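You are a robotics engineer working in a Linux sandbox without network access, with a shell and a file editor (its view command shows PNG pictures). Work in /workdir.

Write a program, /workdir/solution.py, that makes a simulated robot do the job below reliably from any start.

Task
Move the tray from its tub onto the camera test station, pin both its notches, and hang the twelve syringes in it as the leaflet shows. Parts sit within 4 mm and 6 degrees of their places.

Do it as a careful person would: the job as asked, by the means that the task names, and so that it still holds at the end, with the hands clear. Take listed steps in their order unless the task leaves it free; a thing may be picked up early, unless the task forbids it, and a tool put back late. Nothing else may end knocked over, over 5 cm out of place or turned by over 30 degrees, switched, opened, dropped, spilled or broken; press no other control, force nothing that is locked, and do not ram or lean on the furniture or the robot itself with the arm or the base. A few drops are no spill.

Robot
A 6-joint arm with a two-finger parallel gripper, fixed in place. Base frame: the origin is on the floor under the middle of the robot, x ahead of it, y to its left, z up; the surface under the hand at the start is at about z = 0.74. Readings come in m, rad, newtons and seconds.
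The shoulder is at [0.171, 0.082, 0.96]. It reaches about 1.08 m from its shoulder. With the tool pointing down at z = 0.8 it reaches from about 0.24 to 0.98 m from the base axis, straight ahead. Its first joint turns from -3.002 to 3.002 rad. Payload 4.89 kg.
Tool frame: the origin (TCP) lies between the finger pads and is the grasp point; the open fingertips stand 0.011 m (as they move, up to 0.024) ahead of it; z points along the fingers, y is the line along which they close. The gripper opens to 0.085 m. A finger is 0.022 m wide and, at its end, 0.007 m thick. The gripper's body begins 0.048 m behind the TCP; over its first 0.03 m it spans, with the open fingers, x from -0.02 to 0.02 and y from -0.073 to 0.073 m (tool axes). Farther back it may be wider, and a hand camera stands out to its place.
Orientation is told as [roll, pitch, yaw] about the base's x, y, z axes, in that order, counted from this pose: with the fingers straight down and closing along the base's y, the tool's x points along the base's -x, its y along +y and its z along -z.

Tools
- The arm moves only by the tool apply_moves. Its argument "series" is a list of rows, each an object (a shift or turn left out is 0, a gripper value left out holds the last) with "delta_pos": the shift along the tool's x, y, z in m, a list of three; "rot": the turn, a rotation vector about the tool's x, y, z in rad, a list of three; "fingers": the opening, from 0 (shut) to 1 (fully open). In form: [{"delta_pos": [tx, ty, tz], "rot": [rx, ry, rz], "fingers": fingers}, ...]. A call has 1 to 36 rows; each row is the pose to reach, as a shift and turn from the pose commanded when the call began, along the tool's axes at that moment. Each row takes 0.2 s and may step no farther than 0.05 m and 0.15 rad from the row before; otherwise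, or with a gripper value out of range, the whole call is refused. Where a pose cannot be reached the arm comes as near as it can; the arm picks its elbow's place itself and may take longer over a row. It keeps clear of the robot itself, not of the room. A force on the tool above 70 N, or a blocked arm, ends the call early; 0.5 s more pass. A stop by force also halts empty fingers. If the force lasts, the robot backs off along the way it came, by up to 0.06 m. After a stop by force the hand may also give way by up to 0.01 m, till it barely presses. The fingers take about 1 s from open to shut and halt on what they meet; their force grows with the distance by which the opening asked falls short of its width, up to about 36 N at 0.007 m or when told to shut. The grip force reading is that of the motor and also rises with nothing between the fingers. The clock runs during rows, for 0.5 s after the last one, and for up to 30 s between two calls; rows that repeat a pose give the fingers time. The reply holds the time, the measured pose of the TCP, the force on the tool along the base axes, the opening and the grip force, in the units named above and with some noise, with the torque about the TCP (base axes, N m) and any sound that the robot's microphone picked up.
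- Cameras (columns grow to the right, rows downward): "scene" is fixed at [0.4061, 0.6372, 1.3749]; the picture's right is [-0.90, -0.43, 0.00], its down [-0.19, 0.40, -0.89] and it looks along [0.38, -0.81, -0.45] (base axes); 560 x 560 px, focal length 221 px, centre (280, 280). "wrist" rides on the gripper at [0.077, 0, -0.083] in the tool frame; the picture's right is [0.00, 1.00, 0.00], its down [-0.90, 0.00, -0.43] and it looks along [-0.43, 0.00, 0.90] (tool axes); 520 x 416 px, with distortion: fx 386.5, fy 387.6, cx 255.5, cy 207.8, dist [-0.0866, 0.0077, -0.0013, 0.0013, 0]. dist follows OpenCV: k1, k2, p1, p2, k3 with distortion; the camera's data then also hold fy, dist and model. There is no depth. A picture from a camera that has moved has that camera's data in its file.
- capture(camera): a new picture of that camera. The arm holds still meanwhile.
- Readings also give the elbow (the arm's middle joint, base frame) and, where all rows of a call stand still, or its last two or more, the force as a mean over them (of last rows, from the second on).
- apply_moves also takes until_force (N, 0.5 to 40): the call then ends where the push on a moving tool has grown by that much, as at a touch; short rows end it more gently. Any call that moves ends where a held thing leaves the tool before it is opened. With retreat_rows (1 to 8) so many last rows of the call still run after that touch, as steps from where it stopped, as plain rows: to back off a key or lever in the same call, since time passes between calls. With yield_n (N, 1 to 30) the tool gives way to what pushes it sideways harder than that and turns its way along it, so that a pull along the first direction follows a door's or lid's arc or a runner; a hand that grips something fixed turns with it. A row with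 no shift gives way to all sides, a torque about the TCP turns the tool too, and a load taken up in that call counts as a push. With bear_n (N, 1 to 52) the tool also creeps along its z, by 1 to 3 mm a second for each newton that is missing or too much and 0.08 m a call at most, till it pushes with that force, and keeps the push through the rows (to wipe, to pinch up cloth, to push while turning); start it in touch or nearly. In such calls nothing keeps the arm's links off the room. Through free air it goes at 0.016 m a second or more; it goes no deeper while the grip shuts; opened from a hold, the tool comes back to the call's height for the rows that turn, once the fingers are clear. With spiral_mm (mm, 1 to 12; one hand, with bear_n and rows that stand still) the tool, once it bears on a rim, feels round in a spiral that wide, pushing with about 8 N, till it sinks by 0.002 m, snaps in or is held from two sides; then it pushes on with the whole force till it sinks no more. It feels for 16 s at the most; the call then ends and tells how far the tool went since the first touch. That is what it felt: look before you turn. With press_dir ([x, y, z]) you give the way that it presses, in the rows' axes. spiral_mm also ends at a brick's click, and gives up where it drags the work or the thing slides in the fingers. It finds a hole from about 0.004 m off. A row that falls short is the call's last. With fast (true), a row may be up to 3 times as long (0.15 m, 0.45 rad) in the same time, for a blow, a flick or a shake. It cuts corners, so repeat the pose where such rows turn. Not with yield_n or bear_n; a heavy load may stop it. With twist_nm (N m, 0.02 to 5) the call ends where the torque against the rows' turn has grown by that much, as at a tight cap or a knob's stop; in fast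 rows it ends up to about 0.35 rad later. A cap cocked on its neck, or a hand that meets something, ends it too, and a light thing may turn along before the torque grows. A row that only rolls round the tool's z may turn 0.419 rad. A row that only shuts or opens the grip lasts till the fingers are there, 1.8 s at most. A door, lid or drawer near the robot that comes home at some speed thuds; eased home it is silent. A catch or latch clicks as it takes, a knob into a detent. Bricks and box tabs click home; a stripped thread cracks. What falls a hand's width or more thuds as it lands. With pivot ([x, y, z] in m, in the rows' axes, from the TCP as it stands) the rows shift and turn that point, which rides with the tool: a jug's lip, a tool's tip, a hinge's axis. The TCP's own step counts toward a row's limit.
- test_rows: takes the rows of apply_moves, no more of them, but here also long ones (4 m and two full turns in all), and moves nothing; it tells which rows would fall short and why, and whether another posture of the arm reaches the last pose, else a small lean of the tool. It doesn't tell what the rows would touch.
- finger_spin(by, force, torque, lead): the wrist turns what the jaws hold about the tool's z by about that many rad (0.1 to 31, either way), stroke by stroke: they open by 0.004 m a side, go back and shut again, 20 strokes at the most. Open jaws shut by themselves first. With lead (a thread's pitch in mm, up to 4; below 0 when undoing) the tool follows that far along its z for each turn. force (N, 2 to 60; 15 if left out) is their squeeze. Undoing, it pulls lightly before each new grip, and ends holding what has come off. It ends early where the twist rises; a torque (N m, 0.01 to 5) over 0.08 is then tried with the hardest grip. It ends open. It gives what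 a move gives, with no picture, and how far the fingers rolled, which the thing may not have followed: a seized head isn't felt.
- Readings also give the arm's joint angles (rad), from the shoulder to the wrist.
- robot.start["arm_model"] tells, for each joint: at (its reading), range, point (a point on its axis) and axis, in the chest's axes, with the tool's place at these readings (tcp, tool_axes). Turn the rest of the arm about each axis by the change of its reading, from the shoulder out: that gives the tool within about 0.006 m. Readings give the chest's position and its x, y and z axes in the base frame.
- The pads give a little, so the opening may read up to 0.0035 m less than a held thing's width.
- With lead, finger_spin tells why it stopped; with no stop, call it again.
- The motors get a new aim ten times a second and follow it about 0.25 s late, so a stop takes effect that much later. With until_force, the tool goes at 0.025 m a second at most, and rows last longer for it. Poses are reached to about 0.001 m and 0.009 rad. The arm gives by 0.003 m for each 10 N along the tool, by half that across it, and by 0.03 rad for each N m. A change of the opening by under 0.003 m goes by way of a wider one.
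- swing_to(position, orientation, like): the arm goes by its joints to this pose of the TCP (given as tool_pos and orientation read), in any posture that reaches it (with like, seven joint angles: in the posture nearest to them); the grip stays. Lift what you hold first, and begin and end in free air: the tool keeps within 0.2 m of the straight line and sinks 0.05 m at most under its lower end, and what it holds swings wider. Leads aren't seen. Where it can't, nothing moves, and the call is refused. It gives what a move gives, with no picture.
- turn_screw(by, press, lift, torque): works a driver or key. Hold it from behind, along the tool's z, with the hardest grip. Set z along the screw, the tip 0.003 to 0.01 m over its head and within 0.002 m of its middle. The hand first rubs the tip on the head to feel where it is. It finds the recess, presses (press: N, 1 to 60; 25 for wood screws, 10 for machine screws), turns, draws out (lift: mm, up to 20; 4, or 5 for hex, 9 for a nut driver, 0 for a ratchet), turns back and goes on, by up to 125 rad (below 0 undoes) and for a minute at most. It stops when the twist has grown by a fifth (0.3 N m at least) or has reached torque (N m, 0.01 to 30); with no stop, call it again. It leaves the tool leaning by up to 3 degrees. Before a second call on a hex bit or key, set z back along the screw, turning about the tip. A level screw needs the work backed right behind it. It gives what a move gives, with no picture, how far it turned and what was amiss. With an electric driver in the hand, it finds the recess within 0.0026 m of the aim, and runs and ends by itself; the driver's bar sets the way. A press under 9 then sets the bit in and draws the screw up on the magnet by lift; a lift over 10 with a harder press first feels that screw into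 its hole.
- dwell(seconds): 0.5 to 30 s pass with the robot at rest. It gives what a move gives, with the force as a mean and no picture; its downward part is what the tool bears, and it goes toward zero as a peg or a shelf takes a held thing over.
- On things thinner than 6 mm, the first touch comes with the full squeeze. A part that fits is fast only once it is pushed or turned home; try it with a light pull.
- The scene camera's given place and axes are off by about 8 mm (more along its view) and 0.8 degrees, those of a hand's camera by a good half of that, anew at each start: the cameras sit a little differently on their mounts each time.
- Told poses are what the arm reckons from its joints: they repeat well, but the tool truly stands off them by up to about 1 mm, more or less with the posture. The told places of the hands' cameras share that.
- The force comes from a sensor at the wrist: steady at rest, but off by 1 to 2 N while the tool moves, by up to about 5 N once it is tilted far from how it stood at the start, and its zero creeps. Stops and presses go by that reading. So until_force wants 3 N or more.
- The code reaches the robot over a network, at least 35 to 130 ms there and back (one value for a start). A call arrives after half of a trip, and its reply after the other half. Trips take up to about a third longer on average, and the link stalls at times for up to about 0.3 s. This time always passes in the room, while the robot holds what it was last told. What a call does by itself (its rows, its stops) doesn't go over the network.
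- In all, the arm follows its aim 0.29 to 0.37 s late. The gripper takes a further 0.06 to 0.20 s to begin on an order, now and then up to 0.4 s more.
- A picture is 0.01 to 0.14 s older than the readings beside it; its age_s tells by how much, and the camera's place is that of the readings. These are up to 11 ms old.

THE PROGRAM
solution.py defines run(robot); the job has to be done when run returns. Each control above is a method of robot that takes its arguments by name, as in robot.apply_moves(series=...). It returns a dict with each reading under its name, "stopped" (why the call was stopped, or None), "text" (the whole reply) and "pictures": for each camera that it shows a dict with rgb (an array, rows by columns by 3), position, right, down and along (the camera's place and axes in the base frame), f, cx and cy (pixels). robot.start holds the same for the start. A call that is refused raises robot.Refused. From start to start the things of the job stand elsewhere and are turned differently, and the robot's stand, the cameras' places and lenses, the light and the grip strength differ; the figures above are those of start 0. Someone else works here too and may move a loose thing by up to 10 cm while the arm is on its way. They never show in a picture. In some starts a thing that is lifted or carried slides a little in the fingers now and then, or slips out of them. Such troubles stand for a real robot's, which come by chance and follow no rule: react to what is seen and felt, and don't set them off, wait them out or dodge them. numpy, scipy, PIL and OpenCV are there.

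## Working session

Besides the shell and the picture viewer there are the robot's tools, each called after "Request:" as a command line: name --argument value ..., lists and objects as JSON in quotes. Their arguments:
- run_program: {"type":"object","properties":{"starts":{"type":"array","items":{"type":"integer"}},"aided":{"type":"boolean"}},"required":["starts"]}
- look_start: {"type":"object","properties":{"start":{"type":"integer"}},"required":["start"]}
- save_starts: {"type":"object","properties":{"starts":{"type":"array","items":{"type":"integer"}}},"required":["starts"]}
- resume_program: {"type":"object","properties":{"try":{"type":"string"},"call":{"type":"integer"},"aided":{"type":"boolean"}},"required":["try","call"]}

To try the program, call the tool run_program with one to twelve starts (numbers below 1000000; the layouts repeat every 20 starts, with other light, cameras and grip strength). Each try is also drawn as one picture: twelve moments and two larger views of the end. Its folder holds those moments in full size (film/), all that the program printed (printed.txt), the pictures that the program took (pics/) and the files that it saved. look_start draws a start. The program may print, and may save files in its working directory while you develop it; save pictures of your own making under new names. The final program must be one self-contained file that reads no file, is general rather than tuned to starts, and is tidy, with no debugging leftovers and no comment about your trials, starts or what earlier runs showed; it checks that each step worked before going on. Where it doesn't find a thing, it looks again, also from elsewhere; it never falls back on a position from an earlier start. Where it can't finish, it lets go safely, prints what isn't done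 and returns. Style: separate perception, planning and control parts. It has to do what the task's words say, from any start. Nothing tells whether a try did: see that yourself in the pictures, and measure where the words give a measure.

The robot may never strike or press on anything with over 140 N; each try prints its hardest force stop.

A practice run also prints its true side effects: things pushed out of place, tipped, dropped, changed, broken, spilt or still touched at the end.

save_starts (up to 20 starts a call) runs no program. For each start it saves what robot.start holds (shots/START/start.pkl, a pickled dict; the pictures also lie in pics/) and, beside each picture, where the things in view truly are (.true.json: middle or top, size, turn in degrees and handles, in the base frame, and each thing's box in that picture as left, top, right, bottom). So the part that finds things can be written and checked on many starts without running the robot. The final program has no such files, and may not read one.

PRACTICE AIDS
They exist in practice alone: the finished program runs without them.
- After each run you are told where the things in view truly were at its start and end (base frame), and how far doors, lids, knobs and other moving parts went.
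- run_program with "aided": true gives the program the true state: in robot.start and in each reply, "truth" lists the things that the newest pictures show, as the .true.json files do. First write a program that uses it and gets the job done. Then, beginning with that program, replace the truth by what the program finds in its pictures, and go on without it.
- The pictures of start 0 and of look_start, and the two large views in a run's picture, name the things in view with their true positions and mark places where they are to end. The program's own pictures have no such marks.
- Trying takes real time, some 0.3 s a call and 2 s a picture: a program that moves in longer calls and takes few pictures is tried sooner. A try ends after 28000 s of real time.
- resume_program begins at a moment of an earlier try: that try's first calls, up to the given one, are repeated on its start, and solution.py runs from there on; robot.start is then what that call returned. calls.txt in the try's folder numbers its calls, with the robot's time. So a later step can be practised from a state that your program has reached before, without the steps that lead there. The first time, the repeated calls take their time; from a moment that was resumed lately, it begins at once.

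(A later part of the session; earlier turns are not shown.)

Request:
run_program --starts '[45,46,48,49,50,51,52,53,54,55,56,60]'

```text
start 45: the program ran to its end; ended at 518 s after 286 calls; force stops 0; side effects: none; picture: runs/014_start45/film.png
truly, at the start (base frame, m): wide-bore test tray middle [0.988, 0.048, 0.826], turned -132.0 degrees; locating pin middle [0.477, -0.286, 0.841], turned 45.0 degrees; locating pin middle [0.435, -0.329, 0.841], turned 45.0 degrees; red test syringe middle [0.647, -0.428, 0.815], turned 45.0 degrees; red test syringe middle [0.608, -0.389, 0.815], turned 45.0 degrees; red test syringe middle [0.569, -0.35, 0.815], turned 45.0 degrees; red test syringe middle [0.53, -0.311, 0.815], turned 45.0 degrees; blue test syringe middle [0.612, -0.463, 0.815], turned 45.0 degrees; blue test syringe middle [0.573, -0.424, 0.815], turned 45.0 degrees; blue test syringe middle [0.534, -0.385, 0.815], turned 45.0 degrees; blue test syringe middle [0.495, -0.346, 0.815], turned 45.0 degrees; green test syringe middle [0.576, -0.499, 0.815], turned 45.0 degrees; green test syringe middle [0.537, -0.46, 0.815], turned 45.0 degrees; green test syringe middle [0.499, -0.421, 0.815], turned 45.0 degrees; green test syringe middle [0.46, -0.382, 0.815], turned 45.0 degrees; green clean-room t-shirt middle [0.291, -0.792, 0.76], its own corners (two of the hem, then the upper outer ends) [[0.055, -0.688, 0.742], [0.255, -0.717, 0.741], [0.322, -0.779, 0.758], [0.085, -0.626, 0.745]], the middle of its top edge [0.338, -0.695, 0.747], 24% lying open
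truly, at the end (base frame, m): wide-bore test tray middle [0.725, -0.194, 0.845], turned -135.0 degrees; locating pin middle [0.81, -0.108, 0.834], turned 45.0 degrees; locating pin middle [0.639, -0.28, 0.834], turned 45.0 degrees; red test syringe middle [0.713, -0.11, 0.827], turned 45.0 degrees; red test syringe middle [0.671, -0.211, 0.827], turned 45.0 degrees; red test syringe middle [0.731, -0.224, 0.827], turned 45.0 degrees; red test syringe middle [0.833, -0.182, 0.827], turned 45.0 degrees; blue test syringe middle [0.617, -0.205, 0.827], turned 45.0 degrees; blue test syringe middle [0.767, -0.116, 0.827], turned 45.0 degrees; blue test syringe middle [0.683, -0.272, 0.827], turned 45.0 degrees; blue test syringe middle [0.785, -0.23, 0.827], turned 45.0 degrees; green test syringe middle [0.665, -0.158, 0.827], turned 45.0 degrees; green test syringe middle [0.719, -0.164, 0.827], turned 45.0 degrees; green test syringe middle [0.78, -0.176, 0.827], turned 45.0 degrees; green test syringe middle [0.737, -0.278, 0.827], turned 45.0 degrees; leaflet middle [1.023, -0.369, 0.873], turned -148.0 degrees
Done: the tray is pinned on the station and holds the syringes as the leaflet shows.

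start 46: the program ran to its end; ended at 526 s after 286 calls; force stops 0; side effects: none; picture: runs/014_start46/film.png
truly, at the start (base frame, m): wide-bore test tray middle [0.877, 0.064, 0.826], turned -143.0 degrees; locating pin middle [0.407, -0.286, 0.841], turned 45.0 degrees; locating pin middle [0.364, -0.329, 0.841], turned 45.0 degrees; red test syringe middle [0.576, -0.428, 0.815], turned 45.0 degrees; red test syringe middle [0.537, -0.389, 0.815], turned 45.0 degrees; red test syringe middle [0.498, -0.35, 0.815], turned 45.0 degrees; red test syringe middle [0.46, -0.311, 0.815], turned 45.0 degrees; blue test syringe middle [0.541, -0.463, 0.815], turned 45.0 degrees; blue test syringe middle [0.502, -0.424, 0.815], turned 45.0 degrees; blue test syringe middle [0.463, -0.385, 0.815], turned 45.0 degrees; blue test syringe middle [0.424, -0.347, 0.815], turned 45.0 degrees; green test syringe middle [0.505, -0.499, 0.815], turned 45.0 degrees; green test syringe middle [0.467, -0.46, 0.815], turned 45.0 degrees; green test syringe middle [0.428, -0.421, 0.815], turned 45.0 degrees; green test syringe middle [0.389, -0.382, 0.815], turned 45.0 degrees; test tray tub middle [0.877, 0.064, 0.788], turned -143.0 degrees
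truly, at the end (base frame, m): wide-bore test tray middle [0.653, -0.195, 0.845], turned -135.0 degrees; locating pin middle [0.739, -0.109, 0.834], turned 45.0 degrees; locating pin middle [0.569, -0.28, 0.834], turned 45.0 degrees; red test syringe middle [0.642, -0.11, 0.827], turned 45.0 degrees; red test syringe middle [0.599, -0.212, 0.827], turned 45.0 degrees; red test syringe middle [0.66, -0.226, 0.827], turned 45.0 degrees; red test syringe middle [0.762, -0.183, 0.827], turned 45.0 degrees; blue test syringe middle [0.545, -0.206, 0.827], turned 45.0 degrees; blue test syringe middle [0.696, -0.116, 0.827], turned 45.0 degrees; blue test syringe middle [0.611, -0.273, 0.827], turned 45.0 degrees; blue test syringe middle [0.713, -0.231, 0.827], turned 45.0 degrees; green test syringe middle [0.593, -0.158, 0.827], turned 45.0 degrees; green test syringe middle [0.647, -0.165, 0.827], turned 45.0 degrees; green test syringe middle [0.708, -0.177, 0.827], turned 45.0 degrees; green test syringe middle [0.665, -0.279, 0.827], turned 45.0 degrees; leaflet middle [0.832, -0.502, 0.873], turned -141.0 degrees
Done: the tray is pinned on the station and holds the syringes as the leaflet shows.

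start 48: the program ran to its end; ended at 509 s after 288 calls; force stops 0; side effects: none; picture: runs/014_start48/film.png
truly, at the start (base frame, m): wide-bore test tray middle [0.909, 0.071, 0.826], turned -123.0 degrees; locating pin middle [0.407, -0.216, 0.841], turned 45.0 degrees; locating pin middle [0.364, -0.258, 0.841], turned 45.0 degrees; red test syringe middle [0.576, -0.357, 0.815], turned 45.0 degrees; red test syringe middle [0.537, -0.318, 0.815], turned 45.0 degrees; red test syringe middle [0.498, -0.279, 0.815], turned 45.0 degrees; red test syringe middle [0.46, -0.241, 0.815], turned 45.0 degrees; blue test syringe middle [0.541, -0.393, 0.815], turned 45.0 degrees; blue test syringe middle [0.502, -0.354, 0.815], turned 45.0 degrees; blue test syringe middle [0.463, -0.315, 0.815], turned 45.0 degrees; blue test syringe middle [0.424, -0.276, 0.815], turned 45.0 degrees; green test syringe middle [0.505, -0.428, 0.815], turned 45.0 degrees; green test syringe middle [0.467, -0.389, 0.815], turned 45.0 degrees; green test syringe middle [0.428, -0.35, 0.815], turned 45.0 degrees; green test syringe middle [0.389, -0.311, 0.815], turned 45.0 degrees
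truly, at the end (base frame, m): wide-bore test tray middle [0.654, -0.124, 0.845], turned -135.0 degrees; locating pin middle [0.74, -0.039, 0.834], turned 45.0 degrees; locating pin middle [0.568, -0.209, 0.834], turned 45.0 degrees; red test syringe middle [0.642, -0.04, 0.827], turned 44.0 degrees; red test syringe middle [0.6, -0.142, 0.827], turned 45.0 degrees; red test syringe middle [0.66, -0.155, 0.827], turned 45.0 degrees; red test syringe middle [0.762, -0.112, 0.827], turned 45.0 degrees; blue test syringe middle [0.546, -0.136, 0.827], turned 45.0 degrees; blue test syringe middle [0.696, -0.046, 0.827], turned 45.0 degrees; blue test syringe middle [0.612, -0.202, 0.827], turned 44.0 degrees; blue test syringe middle [0.714, -0.161, 0.827], turned 45.0 degrees; green test syringe middle [0.595, -0.088, 0.827], turned 45.0 degrees; green test syringe middle [0.648, -0.094, 0.827], turned 45.0 degrees; green test syringe middle [0.709, -0.107, 0.827], turned 45.0 degrees; green test syringe middle [0.665, -0.208, 0.827], turned 45.0 degrees; leaflet middle [0.868, -0.389, 0.873], turned -145.0 degrees
Done: the tray is pinned on the station and holds the syringes as the leaflet shows.

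start 49: the program ran to its end; ended at 509 s after 286 calls; force stops 0; side effects: none; picture: runs/014_start49/film.png
truly, at the start (base frame, m): wide-bore test tray middle [0.897, 0.03, 0.826], turned -128.0 degrees; locating pin middle [0.442, -0.322, 0.841], turned 45.0 degrees; locating pin middle [0.4, -0.364, 0.841], turned 45.0 degrees; red test syringe middle [0.612, -0.463, 0.815], turned 45.0 degrees; red test syringe middle [0.573, -0.424, 0.815], turned 45.0 degrees; red test syringe middle [0.534, -0.385, 0.815], turned 45.0 degrees; red test syringe middle [0.495, -0.346, 0.815], turned 45.0 degrees; blue test syringe middle [0.576, -0.499, 0.815], turned 45.0 degrees; blue test syringe middle [0.537, -0.46, 0.815], turned 45.0 degrees; blue test syringe middle [0.499, -0.421, 0.815], turned 45.0 degrees; blue test syringe middle [0.46, -0.382, 0.815], turned 45.0 degrees; green test syringe middle [0.541, -0.534, 0.815], turned 45.0 degrees; green test syringe middle [0.502, -0.495, 0.815], turned 45.0 degrees; green test syringe middle [0.463, -0.456, 0.815], turned 45.0 degrees; green test syringe middle [0.424, -0.417, 0.815], turned 45.0 degrees
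truly, at the end (base frame, m): wide-bore test tray middle [0.689, -0.229, 0.845], turned -135.0 degrees; locating pin middle [0.775, -0.144, 0.834], turned 45.0 degrees; locating pin middle [0.604, -0.315, 0.834], turned 45.0 degrees; red test syringe middle [0.678, -0.145, 0.827], turned 45.0 degrees; red test syringe middle [0.635, -0.247, 0.827], turned 45.0 degrees; red test syringe middle [0.695, -0.26, 0.827], turned 45.0 degrees; red test syringe middle [0.798, -0.217, 0.827], turned 45.0 degrees; blue test syringe middle [0.581, -0.24, 0.827], turned 45.0 degrees; blue test syringe middle [0.731, -0.151, 0.827], turned 45.0 degrees; blue test syringe middle [0.648, -0.307, 0.827], turned 45.0 degrees; blue test syringe middle [0.749, -0.265, 0.827], turned 45.0 degrees; green test syringe middle [0.629, -0.193, 0.827], turned 45.0 degrees; green test syringe middle [0.683, -0.199, 0.827], turned 45.0 degrees; green test syringe middle [0.744, -0.211, 0.827], turned 45.0 degrees; green test syringe middle [0.701, -0.313, 0.827], turned 45.0 degrees; leaflet middle [0.966, -0.421, 0.873], turned -149.0 degrees
Done: the tray is pinned on the station and holds the syringes as the leaflet shows.

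start 50: the program ran to its end; ended at 520 s after 285 calls; force stops 0; side effects: none; picture: runs/014_start50/film.png
truly, at the start (base frame, m): wide-bore test tray middle [0.943, 0.118, 0.826], turned -144.0 degrees; locating pin middle [0.477, -0.216, 0.841], turned 45.0 degrees; locating pin middle [0.435, -0.258, 0.841], turned 45.0 degrees; red test syringe middle [0.647, -0.357, 0.815], turned 45.0 degrees; red test syringe middle [0.608, -0.318, 0.815], turned 45.0 degrees; red test syringe middle [0.569, -0.279, 0.815], turned 45.0 degrees; red test syringe middle [0.53, -0.24, 0.815], turned 45.0 degrees; blue test syringe middle [0.612, -0.392, 0.815], turned 45.0 degrees; blue test syringe middle [0.573, -0.354, 0.815], turned 45.0 degrees; blue test syringe middle [0.534, -0.315, 0.815], turned 45.0 degrees; blue test syringe middle [0.495, -0.276, 0.815], turned 45.0 degrees; green test syringe middle [0.576, -0.428, 0.815], turned 45.0 degrees; green test syringe middle [0.537, -0.389, 0.815], turned 45.0 degrees; green test syringe middle [0.499, -0.35, 0.815], turned 45.0 degrees; green test syringe middle [0.46, -0.311, 0.815], turned 45.0 degrees
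truly, at the end (base frame, m): wide-bore test tray middle [0.727, -0.123, 0.845], turned -135.0 degrees; locating pin middle [0.81, -0.038, 0.834], turned 45.0 degrees; locating pin middle [0.639, -0.209, 0.834], turned 45.0 degrees; red test syringe middle [0.715, -0.039, 0.827], turned 45.0 degrees; red test syringe middle [0.673, -0.141, 0.827], turned 45.0 degrees; red test syringe middle [0.733, -0.154, 0.827], turned 45.0 degrees; red test syringe middle [0.835, -0.112, 0.827], turned 45.0 degrees; blue test syringe middle [0.619, -0.135, 0.827], turned 45.0 degrees; blue test syringe middle [0.769, -0.045, 0.827], turned 45.0 degrees; blue test syringe middle [0.686, -0.202, 0.827], turned 45.0 degrees; blue test syringe middle [0.787, -0.159, 0.827], turned 45.0 degrees; green test syringe middle [0.667, -0.087, 0.827], turned 45.0 degrees; green test syringe middle [0.721, -0.093, 0.827], turned 46.0 degrees; green test syringe middle [0.782, -0.106, 0.827], turned 45.0 degrees; green test syringe middle [0.739, -0.208, 0.827], turned 45.0 degrees; leaflet middle [1.023, -0.334, 0.873], turned -140.0 degrees
Done: the tray is pinned on the station and holds the syringes as the leaflet shows.

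start 51: the program ran to its end; ended at 519 s after 287 calls; force stops 0; side effects: none; picture: runs/014_start51/film.png
truly, at the start (base frame, m): wide-bore test tray middle [1.036, -0.08, 0.826], turned -140.0 degrees; locating pin middle [0.513, -0.322, 0.841], turned 45.0 degrees; locating pin middle [0.47, -0.364, 0.841], turned 45.0 degrees; red test syringe middle [0.643, -0.424, 0.815], turned 45.0 degrees; red test syringe middle [0.605, -0.385, 0.815], turned 45.0 degrees; red test syringe middle [0.566, -0.346, 0.815], turned 45.0 degrees; blue test syringe middle [0.608, -0.46, 0.815], turned 45.0 degrees; blue test syringe middle [0.569, -0.421, 0.815], turned 45.0 degrees; blue test syringe middle [0.53, -0.382, 0.815], turned 45.0 degrees; green test syringe middle [0.534, -0.456, 0.815], turned 45.0 degrees
truly, at the end (base frame, m): wide-bore test tray middle [0.76, -0.23, 0.845], turned -135.0 degrees; locating pin middle [0.845, -0.144, 0.834], turned 45.0 degrees; locating pin middle [0.675, -0.315, 0.834], turned 45.0 degrees; red test syringe middle [0.748, -0.147, 0.827], turned 45.0 degrees; red test syringe middle [0.706, -0.248, 0.827], turned 45.0 degrees; red test syringe middle [0.767, -0.261, 0.827], turned 45.0 degrees; red test syringe middle [0.868, -0.219, 0.827], turned 45.0 degrees; blue test syringe middle [0.652, -0.242, 0.827], turned 45.0 degrees; blue test syringe middle [0.802, -0.152, 0.827], turned 45.0 degrees; blue test syringe middle [0.718, -0.309, 0.827], turned 45.0 degrees; blue test syringe middle [0.821, -0.267, 0.827], turned 45.0 degrees; green test syringe middle [0.701, -0.194, 0.827], turned 45.0 degrees; green test syringe middle [0.754, -0.2, 0.827], turned 45.0 degrees; green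 test syringe middle [0.815, -0.213, 0.827], turned 45.0 degrees; green test syringe middle [0.772, -0.315, 0.827], turned 45.0 degrees; leaflet middle [0.973, -0.49, 0.873], turned -135.0 degrees
Done: the tray is pinned on the station and holds the syringes as the leaflet shows.

start 52: the program ran to its end; ended at 501 s after 284 calls; force stops 0; side effects: none; picture: runs/014_start52/film.png
truly, at the start (base frame, m): wide-bore test tray middle [0.95, 0.086, 0.826], turned -144.0 degrees; locating pin middle [0.407, -0.216, 0.841], turned 45.0 degrees; locating pin middle [0.364, -0.258, 0.841], turned 45.0 degrees; red test syringe middle [0.576, -0.357, 0.815], turned 45.0 degrees; red test syringe middle [0.537, -0.318, 0.815], turned 45.0 degrees; red test syringe middle [0.498, -0.279, 0.815], turned 45.0 degrees; red test syringe middle [0.46, -0.241, 0.815], turned 45.0 degrees; blue test syringe middle [0.541, -0.393, 0.815], turned 45.0 degrees; blue test syringe middle [0.502, -0.354, 0.815], turned 45.0 degrees; blue test syringe middle [0.463, -0.315, 0.815], turned 45.0 degrees; blue test syringe middle [0.424, -0.276, 0.815], turned 45.0 degrees; green test syringe middle [0.505, -0.428, 0.815], turned 45.0 degrees; green test syringe middle [0.467, -0.389, 0.815], turned 45.0 degrees; green test syringe middle [0.428, -0.35, 0.815], turned 45.0 degrees; green test syringe middle [0.389, -0.311, 0.815], turned 45.0 degrees; leaflet middle [0.809, -0.439, 0.873], turned -122.0 degrees
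truly, at the end (base frame, m): wide-bore test tray middle [0.654, -0.125, 0.845], turned -135.0 degrees; locating pin middle [0.74, -0.039, 0.834], turned 45.0 degrees; locating pin middle [0.569, -0.21, 0.834], turned 45.0 degrees; red test syringe middle [0.642, -0.041, 0.827], turned 45.0 degrees; red test syringe middle [0.6, -0.143, 0.827], turned 45.0 degrees; red test syringe middle [0.66, -0.155, 0.827], turned 45.0 degrees; red test syringe middle [0.762, -0.113, 0.827], turned 45.0 degrees; blue test syringe middle [0.546, -0.137, 0.827], turned 45.0 degrees; blue test syringe middle [0.696, -0.046, 0.827], turned 45.0 degrees; blue test syringe middle [0.612, -0.203, 0.827], turned 45.0 degrees; blue test syringe middle [0.714, -0.161, 0.827], turned 45.0 degrees; green test syringe middle [0.594, -0.089, 0.827], turned 45.0 degrees; green test syringe middle [0.648, -0.095, 0.827], turned 45.0 degrees; green test syringe middle [0.708, -0.107, 0.827], turned 45.0 degrees; green test syringe middle [0.667, -0.209, 0.827], turned 45.0 degrees; leaflet middle [0.809, -0.439, 0.873], turned -122.0 degrees
Done: the tray is pinned on the station and holds the syringes as the leaflet shows.

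start 53: the program ran to its end; ended at 514 s after 287 calls; force stops 0; side effects: none; picture: runs/014_start53/film.png
truly, at the start (base frame, m): wide-bore test tray middle [1.021, 0.01, 0.826], turned -144.0 degrees; locating pin middle [0.513, -0.322, 0.841], turned 45.0 degrees; locating pin middle [0.47, -0.364, 0.841], turned 45.0 degrees; red test syringe middle [0.682, -0.463, 0.815], turned 45.0 degrees; red test syringe middle [0.643, -0.424, 0.815], turned 45.0 degrees; red test syringe middle [0.604, -0.386, 0.815], turned 45.0 degrees; red test syringe middle [0.566, -0.347, 0.815], turned 45.0 degrees; blue test syringe middle [0.647, -0.499, 0.815], turned 45.0 degrees; blue test syringe middle [0.608, -0.46, 0.815], turned 45.0 degrees; blue test syringe middle [0.569, -0.421, 0.815], turned 45.0 degrees; blue test syringe middle [0.53, -0.382, 0.815], turned 45.0 degrees; green test syringe middle [0.534, -0.456, 0.815], turned 45.0 degrees; green test syringe middle [0.495, -0.417, 0.815], turned 45.0 degrees
truly, at the end (base frame, m): wide-bore test tray middle [0.76, -0.231, 0.845], turned -135.0 degrees; locating pin middle [0.846, -0.145, 0.834], turned 45.0 degrees; locating pin middle [0.674, -0.315, 0.834], turned 45.0 degrees; red test syringe middle [0.748, -0.147, 0.827], turned 45.0 degrees; red test syringe middle [0.705, -0.249, 0.827], turned 45.0 degrees; red test syringe middle [0.767, -0.262, 0.827], turned 45.0 degrees; red test syringe middle [0.869, -0.219, 0.827], turned 45.0 degrees; blue test syringe middle [0.652, -0.243, 0.827], turned 45.0 degrees; blue test syringe middle [0.802, -0.153, 0.827], turned 45.0 degrees; blue test syringe middle [0.719, -0.309, 0.827], turned 45.0 degrees; blue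 test syringe middle [0.821, -0.267, 0.827], turned 45.0 degrees; green test syringe middle [0.7, -0.195, 0.827], turned 44.0 degrees; green test syringe middle [0.754, -0.201, 0.827], turned 45.0 degrees; green test syringe middle [0.815, -0.213, 0.827], turned 45.0 degrees; green test syringe middle [0.772, -0.315, 0.827], turned 45.0 degrees; leaflet middle [1.062, -0.414, 0.873], turned -134.0 degrees
Done: the tray is pinned on the station and holds the syringes as the leaflet shows.

start 54: the program ran to its end; ended at 511 s after 287 calls; force stops 0; side effects: none; picture: runs/014_start54/film.png
truly, at the start (base frame, m): wide-bore test tray middle [1.057, 0.082, 0.826], turned -132.0 degrees; locating pin middle [0.548, -0.216, 0.841], turned 45.0 degrees; locating pin middle [0.506, -0.258, 0.841], turned 45.0 degrees; red test syringe middle [0.718, -0.357, 0.815], turned 45.0 degrees; red test syringe middle [0.679, -0.318, 0.815], turned 45.0 degrees; red test syringe middle [0.64, -0.279, 0.815], turned 45.0 degrees; red test syringe middle [0.601, -0.241, 0.815], turned 45.0 degrees; blue test syringe middle [0.643, -0.354, 0.815], turned 45.0 degrees; blue test syringe middle [0.605, -0.315, 0.815], turned 45.0 degrees; blue test syringe middle [0.566, -0.276, 0.815], turned 45.0 degrees; green test syringe middle [0.647, -0.428, 0.815], turned 45.0 degrees; green test syringe middle [0.608, -0.389, 0.815], turned 45.0 degrees; green test syringe middle [0.569, -0.35, 0.815], turned 45.0 degrees; green test syringe middle [0.53, -0.311, 0.815], turned 45.0 degrees
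truly, at the end (base frame, m): wide-bore test tray middle [0.795, -0.124, 0.845], turned -135.0 degrees; locating pin middle [0.881, -0.038, 0.834], turned 46.0 degrees; locating pin middle [0.71, -0.21, 0.834], turned 45.0 degrees; red test syringe middle [0.783, -0.04, 0.827], turned 45.0 degrees; red test syringe middle [0.741, -0.142, 0.827], turned 45.0 degrees; red test syringe middle [0.802, -0.155, 0.827], turned 45.0 degrees; red test syringe middle [0.904, -0.113, 0.827], turned 45.0 degrees; blue test syringe middle [0.687, -0.137, 0.827], turned 45.0 degrees; blue test syringe middle [0.838, -0.046, 0.827], turned 45.0 degrees; blue test syringe middle [0.754, -0.203, 0.827], turned 45.0 degrees; blue test syringe middle [0.856, -0.16, 0.827], turned 45.0 degrees; green test syringe middle [0.735, -0.088, 0.827], turned 45.0 degrees; green test syringe middle [0.789, -0.094, 0.827], turned 45.0 degrees; green test syringe middle [0.85, -0.107, 0.827], turned 45.0 degrees; green test syringe middle [0.807, -0.209, 0.827], turned 45.0 degrees; leaflet middle [1.087, -0.271, 0.873], turned -139.0 degrees
Done: the tray is pinned on the station and holds the syringes as the leaflet shows.

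start 55: the program ran to its end; ended at 522 s after 284 calls; force stops 0; side effects: none; picture: runs/014_start55/film.png
truly, at the start (base frame, m): wide-bore test tray middle [0.986, 0.047, 0.826], turned -143.0 degrees; locating pin middle [0.442, -0.251, 0.841], turned 45.0 degrees; locating pin middle [0.4, -0.293, 0.841], turned 45.0 degrees; red test syringe middle [0.612, -0.392, 0.815], turned 45.0 degrees; red test syringe middle [0.573, -0.354, 0.815], turned 45.0 degrees; red test syringe middle [0.534, -0.315, 0.815], turned 45.0 degrees; red test syringe middle [0.495, -0.276, 0.815], turned 45.0 degrees; blue test syringe middle [0.576, -0.428, 0.815], turned 45.0 degrees; blue test syringe middle [0.537, -0.389, 0.815], turned 45.0 degrees; blue test syringe middle [0.499, -0.35, 0.815], turned 45.0 degrees; blue test syringe middle [0.46, -0.311, 0.815], turned 45.0 degrees; green test syringe middle [0.541, -0.463, 0.815], turned 45.0 degrees; green test syringe middle [0.502, -0.424, 0.815], turned 45.0 degrees; green test syringe middle [0.463, -0.385, 0.815], turned 45.0 degrees; green test syringe middle [0.424, -0.346, 0.815], turned 45.0 degrees
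truly, at the end (base frame, m): wide-bore test tray middle [0.689, -0.16, 0.845], turned -135.0 degrees; locating pin middle [0.775, -0.074, 0.834], turned 45.0 degrees; locating pin middle [0.604, -0.245, 0.834], turned 45.0 degrees; red test syringe middle [0.677, -0.077, 0.827], turned 45.0 degrees; red test syringe middle [0.635, -0.178, 0.827], turned 45.0 degrees; red test syringe middle [0.695, -0.191, 0.827], turned 45.0 degrees; red test syringe middle [0.797, -0.149, 0.827], turned 45.0 degrees; blue test syringe middle [0.581, -0.172, 0.827], turned 42.0 degrees; blue test syringe middle [0.732, -0.082, 0.827], turned 45.0 degrees; blue test syringe middle [0.647, -0.239, 0.827], turned 45.0 degrees; blue test syringe middle [0.749, -0.196, 0.827], turned 45.0 degrees; green test syringe middle [0.63, -0.124, 0.827], turned 45.0 degrees; green test syringe middle [0.683, -0.13, 0.827], turned 45.0 degrees; green test syringe middle [0.743, -0.143, 0.827], turned 45.0 degrees; green test syringe middle [0.701, -0.244, 0.827], turned 45.0 degrees; leaflet middle [0.888, -0.416, 0.873], turned -139.0 degrees
Done: the tray is pinned on the station and holds the syringes as the leaflet shows.

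start 56: the program ran to its end; ended at 524 s after 287 calls; force stops 0; side effects: none; picture: runs/014_start56/film.png
truly, at the start (base frame, m): wide-bore test tray middle [0.653, 0.209, 0.826], turned -101.0 degrees; locating pin middle [0.49, -0.365, 0.841], turned 90.0 degrees; locating pin middle [0.49, -0.425, 0.841], turned 90.0 degrees; red test syringe middle [0.655, -0.345, 0.815], turned 90.0 degrees; red test syringe middle [0.6, -0.345, 0.815], turned 90.0 degrees; red test syringe middle [0.545, -0.345, 0.815], turned 90.0 degrees; blue test syringe middle [0.655, -0.395, 0.815], turned 90.0 degrees; blue test syringe middle [0.6, -0.395, 0.815], turned 90.0 degrees; blue test syringe middle [0.545, -0.395, 0.815], turned 90.0 degrees; green test syringe middle [0.655, -0.445, 0.815], turned 90.0 degrees; green test syringe middle [0.6, -0.445, 0.815], turned 90.0 degrees; green test syringe middle [0.545, -0.445, 0.815], turned 90.0 degrees
truly, at the end (base frame, m): wide-bore test tray middle [0.6, -0.125, 0.845], turned -90.0 degrees; locating pin middle [0.6, -0.004, 0.834], turned 90.0 degrees; locating pin middle [0.6, -0.246, 0.834], turned 99.0 degrees; red test syringe middle [0.533, -0.074, 0.827], turned 90.0 degrees; red test syringe middle [0.574, -0.176, 0.827], turned 90.0 degrees; red test syringe middle [0.627, -0.142, 0.827], turned 90.0 degrees; red test syringe middle [0.669, -0.041, 0.827], turned 90.0 degrees; blue test syringe middle [0.532, -0.209, 0.827], turned 90.0 degrees; blue test syringe middle [0.575, -0.039, 0.827], turned 90.0 degrees; blue test syringe middle [0.626, -0.21, 0.827], turned 90.0 degrees; blue test syringe middle [0.669, -0.108, 0.827], turned 90.0 degrees; green test syringe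 middle [0.533, -0.141, 0.827], turned 90.0 degrees; green test syringe middle [0.574, -0.107, 0.827], turned 90.0 degrees; green test syringe middle [0.627, -0.074, 0.827], turned 90.0 degrees; green test syringe middle [0.668, -0.176, 0.827], turned 90.0 degrees; leaflet middle [0.933, -0.046, 0.873], turned -87.0 degrees
Done: the tray is pinned on the station and holds the syringes as the leaflet shows.

start 60: the program ran to its end; ended at 529 s after 287 calls; force stops 0; side effects: none; picture: runs/014_start60/film.png
truly, at the start (base frame, m): wide-bore test tray middle [1.042, 0.114, 0.826], turned -151.0 degrees; locating pin middle [0.548, -0.216, 0.841], turned 45.0 degrees; locating pin middle [0.506, -0.258, 0.841], turned 45.0 degrees; red test syringe middle [0.718, -0.357, 0.815], turned 45.0 degrees; red test syringe middle [0.679, -0.318, 0.815], turned 45.0 degrees; red test syringe middle [0.64, -0.279, 0.815], turned 45.0 degrees; red test syringe middle [0.601, -0.24, 0.815], turned 45.0 degrees; blue test syringe middle [0.643, -0.354, 0.815], turned 45.0 degrees; blue test syringe middle [0.605, -0.315, 0.815], turned 45.0 degrees; blue test syringe middle [0.566, -0.276, 0.815], turned 45.0 degrees; green test syringe middle [0.569, -0.35, 0.815], turned 45.0 degrees; green test syringe middle [0.53, -0.311, 0.815], turned 45.0 degrees
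truly, at the end (base frame, m): wide-bore test tray middle [0.796, -0.124, 0.845], turned -135.0 degrees; locating pin middle [0.881, -0.038, 0.834], turned 45.0 degrees; locating pin middle [0.71, -0.209, 0.834], turned 45.0 degrees; red test syringe middle [0.784, -0.04, 0.827], turned 45.0 degrees; red test syringe middle [0.742, -0.142, 0.827], turned 45.0 degrees; red test syringe middle [0.802, -0.154, 0.827], turned 45.0 degrees; red test syringe middle [0.904, -0.112, 0.827], turned 45.0 degrees; blue test syringe middle [0.688, -0.137, 0.827], turned 45.0 degrees; blue test syringe middle [0.838, -0.045, 0.827], turned 45.0 degrees; blue test syringe middle [0.755, -0.203, 0.827], turned 45.0 degrees; blue test syringe middle [0.856, -0.16, 0.827], turned 45.0 degrees; green test syringe middle [0.736, -0.089, 0.827], turned 45.0 degrees; green test syringe middle [0.789, -0.093, 0.827], turned 45.0 degrees; green test syringe middle [0.85, -0.107, 0.827], turned 45.0 degrees; green test syringe middle [0.809, -0.208, 0.827], turned 45.0 degrees; leaflet middle [0.993, -0.423, 0.873], turned -135.0 degrees
Done: the tray is pinned on the station and holds the syringes as the leaflet shows.
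```

```bash
cd /workdir; python3 dev/summ.py runs/014_start* | cut -c1-220; cat dev/summ.py; cat dev/t1.py | head -40
```

```text
===== runs/014_start45
  PIN the right no #73 local [-0.1173  0.107  -0.1298] 0.46
   last #286 Done: the tray is pinned on the station and holds the syringes as the leaflet shows.

===== runs/014_start46
  PIN the left not #56 local [-0.1349  0.1743  0.2155] 0.493
   last #286 Done: the tray is pinned on the station and holds the syringes as the leaflet shows.

===== runs/014_start48
  PIN the left not #54 local [-0.136   0.3269  0.2105] 0.422
   last #288 Done: the tray is pinned on the station and holds the syringes as the leaflet shows.

===== runs/014_start49
  PIN the right no #73 local [-0.319  -0.5374 -0.1793] 0.486
   last #286 Done: the tray is pinned on the station and holds the syringes as the leaflet shows.

===== runs/014_start50
   last #285 Done: the tray is pinned on the station and holds the syringes as the leaflet shows.

===== runs/014_start51
  PIN the right no #74 local [-0.0001  0.8521  0.3706] 0.493
   last #287 Done: the tray is pinned on the station and holds the syringes as the leaflet shows.

===== runs/014_start52
   last #284 Done: the tray is pinned on the station and holds the syringes as the leaflet shows.

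===== runs/014_start53
   last #287 Done: the tray is pinned on the station and holds the syringes as the leaflet shows.

===== runs/014_start54
  PIN the left not #57 local [-0.4328  0.2053  0.3119] 0.468
   last #287 Done: the tray is pinned on the station and holds the syringes as the leaflet shows.

===== runs/014_start55
   last #284 Done: the tray is pinned on the station and holds the syringes as the leaflet shows.

===== runs/014_start56
   last #287 Done: the tray is pinned on the station and holds the syringes as the leaflet shows.

===== runs/014_start60
   last #287 Done: the tray is pinned on the station and holds the syringes as the leaflet shows.

import sys,re,glob,numpy as np
def nums(s): return [float(x) for x in re.findall(r'-?\d+\.?\d*(?:e-?\d+)?',s)]
for d in sys.argv[1:]:
    print('=====',d)
    L=open(d+'/log.txt').read().split('\n'); cur=''; last=''
    for i,l in enumerate(L):
        s=l.strip()
        if s.startswith('#'): last=s.split()[0]
        if s.startswith(('PIN','SYRINGE')): cur=s
        show=False
        if s.startswith('held'):
            n=nums(s); show=max(map(abs,n[:3]))>3 or max(map(abs,n[3:5]))>3 or n[6]<0.7
        elif s.startswith('inserted'):
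            n=nums(s); show=n[2]>1.5 or 'False' in s
        elif s.startswith('standing'):
            n=nums(s); show=n[6]<0.7 or max(map(abs,n[:3]))>1.6
        elif s.startswith('local'):
            n=nums(s); show=n[3]<0.5 or max(map(abs,n[:3]))>1.5
        elif s.startswith('#'):
            show=('stopped' in s and 'as much as' not in s) or 'sound' in s or 'heard' in s or 'ended' in s
        elif s.startswith('TRUTH'):
            show='MOVED' in s or ('(' not in s and nums(s)[-1]>4)
        elif s.startswith(('SETBACK','Traceback','NOTE')): show=True
        if show: print(' ',cur[:16].ljust(16),last,s[:230])
    print('   last',last, open(d+'/printed.txt').read()[-300:])
import sys,time,pickle,glob,json
exec(open('/workdir/dev/p0_geometry.py').read()+open('/workdir/dev/p1_perception.py').read())
sys.path.insert(0,'/workdir/dev'); from mont import mont
np.set_printoptions(precision=4,suppress=True,linewidth=150)
MT=np.eye(4); MT[:3,:3]=np.array([[0,1,0],[-0.9043,0,-0.4269],[-0.4269,0,0.9043]]).T; MT[:3,3]=CAMERA_PLACE
def newmount(): return Body(np.eye(4),None,(0.006,0.006,0.015,0.01,0.01,0.01))
def mk(pic,mount,opening=0.085):
    axes=np.transpose([pic["right"],pic["down"],pic["along"]]); told=frame(pic["position"],Rotation.from_matrix(axes).as_rotvec())
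    return View(pic,mount,told@inv(MT),opening)
def lv(f,mount,opening=0.085):
    o=pickle.load(open(f,'rb')); return mk(o['pictures']['wrist'],mount,opening)
def draw(v,bodies,k=1,crop=None):
    im=v.rgb[...,::-1].astype(np.uint8).copy(); im[v.clear==0]=im[v.clear==0]//2+np.array([60,0,60],np.uint8)
    im=cv2.resize(im,None,fx=k,fy=k,interpolation=cv2.INTER_CUBIC)
    for b in bodies:
        o=b.outline(apply(inv(b.pose),v.pose[:3,3]))
        for u in v.project(apply(b.pose,o[:,:3])): cv2.circle(im,tuple(np.round((u+.5)*k-.5).astype(int)),0 if k<2 else 1,(255,255,0),-1)
    if crop: im=im[crop[1]*k:crop[3]*k,crop[0]*k:crop[2]*k]
    return im
if __name__=='__main__':
    for i in range(20):
        v=lv(f'/workdir/shots/{i}/start.pkl',newmount()); t=time.time(); r=find_rack(v,0.74)
        print(i,None if r is None else (r[0][:3,3],round(yaw_of(r[0])/DEG,1),len(r[1])),read_leaflet(v,np.array([-.7,-.7,0])),round(time.time()-t,2))
    d='/workdir/runs/004_start16/'; m=newmount()
    V=[lv(d+f'rack{k}.pkl',m) for k in (13,14,15,16)]
    F=[find_rack(v,0.74) for v in V]; print([f and len(f[1]) for f in F])
    rack=Body(F[0][0],rack_outline,(0.03,0.03,0.01,0,0,0.1))
    adjust([cap_matches(v,rack,*f[1:]) for v,f in zip(V,F) if f],[rack,m]); print(m.moved,rack.pose[:3,3],yaw_of(rack.pose)/DEG)
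    fit([(v,rack) for v in V],calibrate=True); print(m.moved,rack.pose[:3,3],yaw_of(rack.pose)/DEG,[support(v,rack) for v in V])
    L=[draw(V[1],[rack])]
    for f in sorted(glob.glob(d+'tray*.pkl'))+sorted(glob.glob(d+'st*.pkl'))[:4]:
        v=lv(f,m)
        for o,z in ((tray_outline,0.806),(station_outline,0.825)):
            t=time.time(); p,s=search_level(v,o(),z); b=Body(p,o,(0.01,0.01,0.002,0,0,0.1)); fit([(v,b)]); print(f[-10:],o.__name__,round(s,2),b.pose[:3,3],round(yaw_of(b.pose)/DEG,2),round(support(v,b),2),round(time.time()-t,1))
    for f in ['lf1','lf2','lf3','st1']: print(read_leaflet(lv(f'/workdir/runs/003_start0/{f}.pkl',m),np.array([-.7,-.7,0])))
    d='/workdir/runs/005_start16/'
    for f,o,g in (('d0_lift',held_syringe_outline,0.0401),('d0_over',held_syringe_outline,0.0401),('d1_lift',held_syringe_outline,0.0535),('d1_over',held_syringe_outline,0.0535),('c_lift',held_pin_outline,0.0365),('c_over',held_pin_outline,0.0365)):
        v=lv(d+f+'.pkl',m,0.017); grip=tool_pose((0,0,g),np.pi/2); b=Body(v.tool@inv(grip),o,(0.0005,0.003,0.003,0.05,0.02,0)); fit([(v,b)],(5,3,2)); print(f,b.moved*1000,support(v,b))
        L.append(draw(v,[b],3,(170,150,343,416)))
    v=lv(d+'a_lift.pkl',m,0.008); grip=tool_pose((0,0,0.039),np.pi,20*DEG); b=Body(v.tool@inv(grip),tray_outline,(0.003,0.003,0.003,0.05,0.05,0.02));fit([(v,b)],(5,3,2)); print(b.moved*1000,support(v,b)); L.append(draw(v,[b]))
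```

View /workdir/runs/014_start60/film.png

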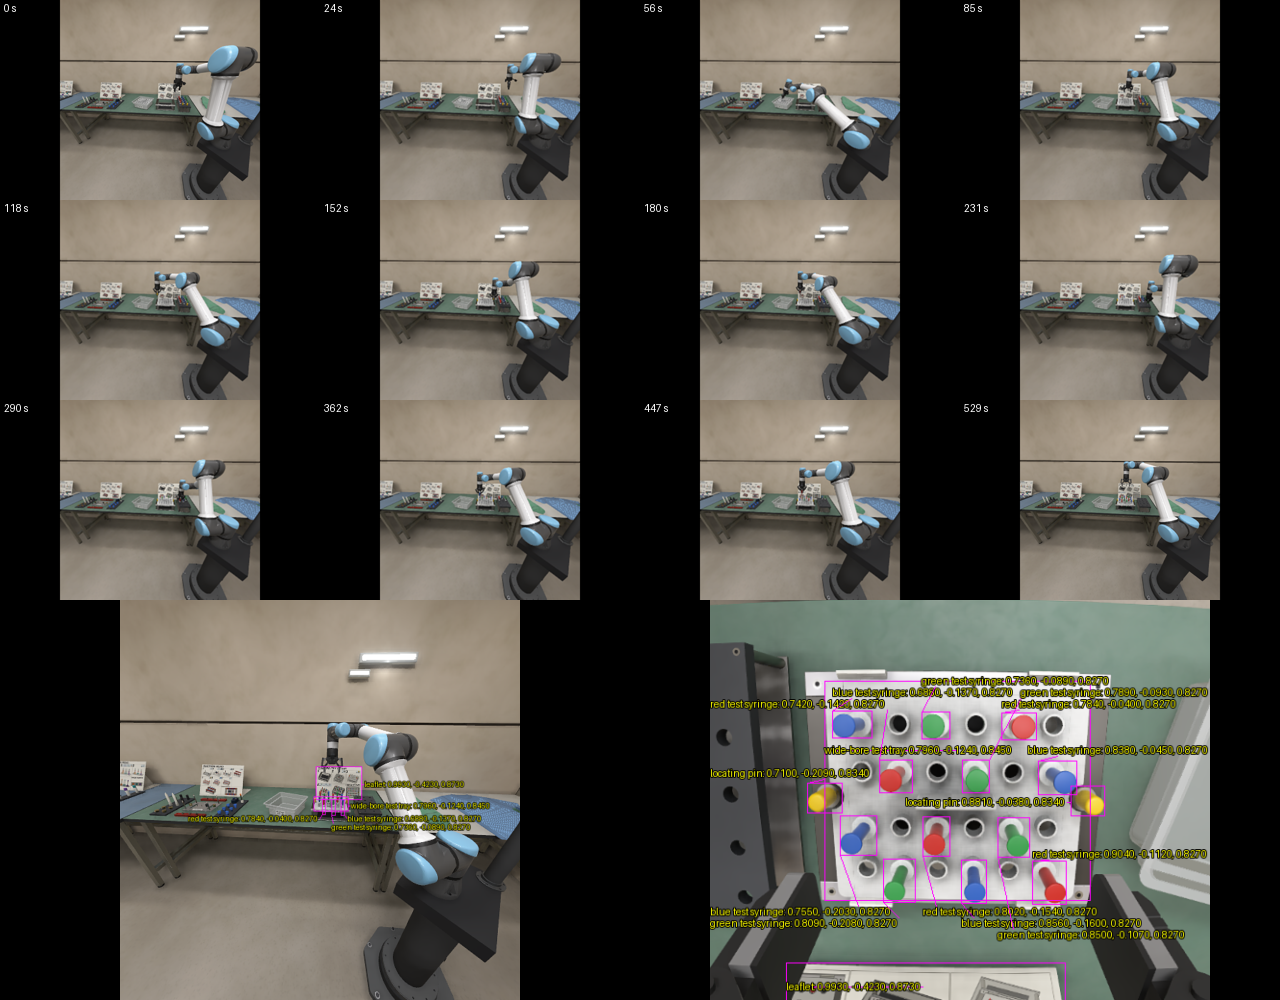

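```bash
cd /workdir; grep -v '#' runs/014_start50/log.txt | grep -E 'calibrated|station|tray|confirm|held|set down|seated|local|inserted|PIN|SYR' | cut -c1-200 | head -70; for d in runs/014_start*; do echo $d $(grep seated $d/log.txt | cut -c1-90); done
```

```text
calibrated [-0.0004 -0.0023 -0.0009 -0.0019  0.0056 -0.007 ] [ 0.5349 -0.3156  0.8322] -134.852 [1.0, 0.99, 0.92, 0.99] 3
station 0.587 [ 0.7261 -0.124   0.8247] -134.857 [0.94]
calibrated [ 0.0003 -0.0021 -0.0009 -0.0013  0.0034 -0.0037] [ 0.726  -0.1241  0.8248] -135.06
tray 0.649 [0.9445 0.1186 0.8058] 35.486 0.19 0.893
confirm [-0.7583 -0.647  -0.7122] 0.949
confirm [-0.4458  0.3754  0.02  ] 0.992
held [ 0.035  -1.0341 -0.3612] [-0.1384 -0.0785 -0.0508] 0.978 [0.9444 0.117  0.8715] False
held [-0.0878  0.165   0.5325] [ 0.0176 -0.0625 -0.0039] 0.971 [ 0.7249 -0.1234  0.8718] False
held [ 0.2064 -0.1473 -0.0427] [-0.0172 -0.0109  0.1029] 0.993 [ 0.7266 -0.1237  0.8424] False
set down [ 0.3444 -0.5666 -0.189 ]
tray 0.681 [ 0.7274 -0.1238  0.8244] 44.683 0.01 0.997
seated [-1.0357  1.2604 -0.163  -1.0383  0.1526 -0.2809] 0.081 [ 0.     -0.0022 -0.0009 -0.0017  0.0044 -0.0047]
local [-0.0052  0.0655  0.0074] 0.999
PIN the left notch yellow
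held [ 0.2472 -0.8329  1.0978] [ 0.0555 -0.1038 -0.0002] 0.966 [ 0.4779 -0.2174  0.9272] False
held [ 0.2835 -0.3151 -0.5214] [-0.1261 -0.0206  0.001 ] 0.898 [ 0.8119 -0.0403  0.9268] False
held [0.0229 0.2642 0.3691] [-0.1471  0.048   0.001 ] 0.955 [ 0.8119 -0.0381  0.8525] False
local [0.345  0.4301 0.3591] 0.515
inserted True [-0.0158 -0.123   1.0484]
PIN the right notch yellow
held [ 0.6274 -0.0161  0.6504] [ 0.0433 -0.1389 -0.0009] 0.92 [ 0.4358 -0.2593  0.9265] False
held [ 0.1537  0.3376 -0.3962] [-0.0655  0.0105  0.0012] 0.977 [ 0.6414 -0.2103  0.9254] False
held [-0.221  -0.4744  0.2259] [0.15   0.0623 0.0015] 0.932 [ 0.6415 -0.2104  0.8533] False
local [ 0.1649 -0.6181  0.2109] 0.623
inserted True [-0.0171 -0.0444  0.7326]
SYRINGE row 1, nest 1 red
held [-0.1793  0.5678  0.7365] [ 0.0079 -0.0906  0.0001] 0.976 [ 0.5311 -0.2406  0.9855] False
held [-0.0004 -0.3672 -0.0288] [-0.0864 -0.1361 -0.    ] 0.952 [ 0.8355 -0.1127  0.9855] False
held [-0.1749  0.3037  0.4669] [-0.0059 -0.0426  0.0002] 0.976 [ 0.8349 -0.1124  0.932 ] False
local [-0.1297 -0.0639 -0.0739] 0.997
inserted True [0.0926 0.2532 1.2877]
SYRINGE row 1, nest 3 blue
held [0.2352 0.218  0.3983] [ 0.0765 -0.0134  0.0001] 0.892 [ 0.4962 -0.2763  0.9853] False
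held [-0.0846 -0.3249 -0.0339] [ 0.0121 -0.1408 -0.0005] 0.952 [ 0.7871 -0.1594  0.9847] False
held [-0.2849  0.2702  0.0943] [-0.0069  0.0565  0.0003] 0.952 [ 0.7872 -0.1592  0.9311] False
local [ 0.06   -0.2433  0.2448] 0.956
inserted True [-0.4363  0.3518  0.4095]
SYRINGE row 1, nest 5 green
held [0.0301 0.3147 1.0417] [ 0.0308 -0.0851  0.0006] 0.821 [ 0.4603 -0.3114  0.9861] False
held [-0.3431 -0.1507 -0.1066] [ 0.0013 -0.2028 -0.0005] 0.929 [ 0.7394 -0.2087  0.9846] False
held [-0.0628  0.1973  0.199 ] [ 0.1851 -0.0245  0.0001] 0.976 [ 0.7393 -0.2073  0.9311] False
local [0.3003 0.0106 0.0134] 0.913
inserted True [ 0.5346 -0.5001  0.8214]
SYRINGE row 2, nest 2 green
held [ 0.1603  0.0009 -0.3875] [ 0.0406 -0.0457  0.0004] 0.833 [ 0.4985 -0.3499  0.9846] False
held [-0.0135  0.2888 -0.1804] [-0.0417 -0.1025  0.0001] 0.952 [ 0.7827 -0.1078  0.9853] False
held [-0.2731 -0.3001  0.2534] [ 0.0536  0.0099 -0.0002] 0.929 [ 0.7805 -0.1067  0.9308] False
local [ 0.0159  0.124  -0.3527] 0.868
inserted True [0.331  0.1065 1.0844]
SYRINGE row 2, nest 4 red
held [0.1373 0.2007 0.501 ] [ 0.1158 -0.0884 -0.0002] 0.988 [ 0.5711 -0.2798  0.9854] False
held [0.2195 0.0404 0.4544] [-0.1026 -0.2433 -0.0003] 0.964 [ 0.7335 -0.1551  0.9856] False
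held [-0.3347 -0.2307  0.0461] [0.0339 0.1286 0.0005] 0.94 [ 0.7327 -0.1538  0.9301] False
local [-0.035  -0.0298  0.2434] 0.886
inserted True [ 0.0014 -0.1248  1.0415]
SYRINGE row 2, nest 6 blue
held [ 0.4374 -0.3185  0.455 ] [ 0.0937 -0.1297  0.0008] 0.976 [ 0.5343 -0.3148  0.9854] False
held [0.1365 0.3462 0.3602] [ 0.0317 -0.0857  0.0002] 0.94 [ 0.6854 -0.2025  0.9855] False
held [-0.0913 -0.1426 -0.3042] [-0.0219  0.0854  0.0009] 0.94 [ 0.6844 -0.2017  0.9304] False
local [0.183  0.2551 0.0148] 0.793
inserted True [0.8517 0.7055 0.5447]
SYRINGE row 3, nest 1 blue
held [0.0494 0.4473 0.6798] [-0.1336 -0.1358  0.0006] 0.964 [ 0.5735 -0.3536  0.9851] False
held [ 0.226  -0.2935  0.6579] [-0.0568 -0.0951 -0.001 ] 0.929 [ 0.7681 -0.0457  0.987 ] False
held [-0.3622  0.1146 -0.6567] [ 0.0798  0.0996 -0.0003] 0.94 [ 0.769  -0.0454  0.9306] False
local [-0.4788 -0.059  -0.0841] 0.888
inserted True [0.0389 0.1368 0.518 ]
SYRINGE row 3, nest 3 green
held [-0.2259 -0.3067  0.4701] [-0.0947 -0.0934  0.0005] 0.917 [ 0.5373 -0.3904  0.9864] False
held [0.1508 0.1445 0.4513] [-0.0392 -0.2075 -0.0001] 0.94 [ 0.7207 -0.093   0.9846] False
runs/014_start45 seated [-0.3826 0.033 0.3936 -0.3827 0.038 0.1728] 0.053 [ 0.0023 -0.0037 -0.0084 0
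runs/014_start46 seated [ 0.1936 0.6812 0.2695 0.1906 -0.3904 -0.2711] 0.2 [-0.0048 -0.0015 0.0036 -0.0
runs/014_start48 seated [-0.5373 -0.2151 0.3226 -0.5376 0.1203 0.2374] 0.083 [0.0007 0.0016 0.0037 0.007
runs/014_start49 seated [-0.6362 0.5361 0.2558 -0.639 -0.6428 0.2936] 0.034 [-0.0026 0.0067 -0.0083 0
runs/014_start50 seated [-1.0357 1.2604 -0.163 -1.0383 0.1526 -0.2809] 0.081 [ 0. -0.0022 -0.0009 -0
runs/014_start51 seated [-0.2976 0.7471 0.2955 -0.2985 0.2206 -0.0717] 0.14 [-0.0007 0.0021 -0.0087 -0.
runs/014_start52 seated [0.6952 0.4822 0.5286 0.6946 0.6443 0.0274] 0.222 [-0.0037 -0.0001 0.0002 -0.0035
runs/014_start53 seated [ 0.4623 0.6875 -0.1142 0.461 0.092 -0.6372] 0.152 [-0.003 -0.0041 -0.0012 0
runs/014_start54 seated [-0.7693 0.7599 0.1991 -0.7711 -0.116 0.5022] 0.089 [ 0.0048 0.0006 -0.0009 0
runs/014_start55 seated [ 0.589 0.5828 -0.2607 0.5882 -0.0096 -0.3304] 0.055 [-0.0021 0.0003 -0.0006 -0
runs/014_start56 seated [-0.0934 0.2622 0.1154 -0.0961 -0.8412 0.4205] 0.073 [ 0.0061 -0.0033 -0.007 -0
runs/014_start60 seated [ 0.0655 -0.5336 0.1122 0.0599 0.9792 -0.5435] 0.171 [ 0.0009 -0.002 0.0029 -0
```

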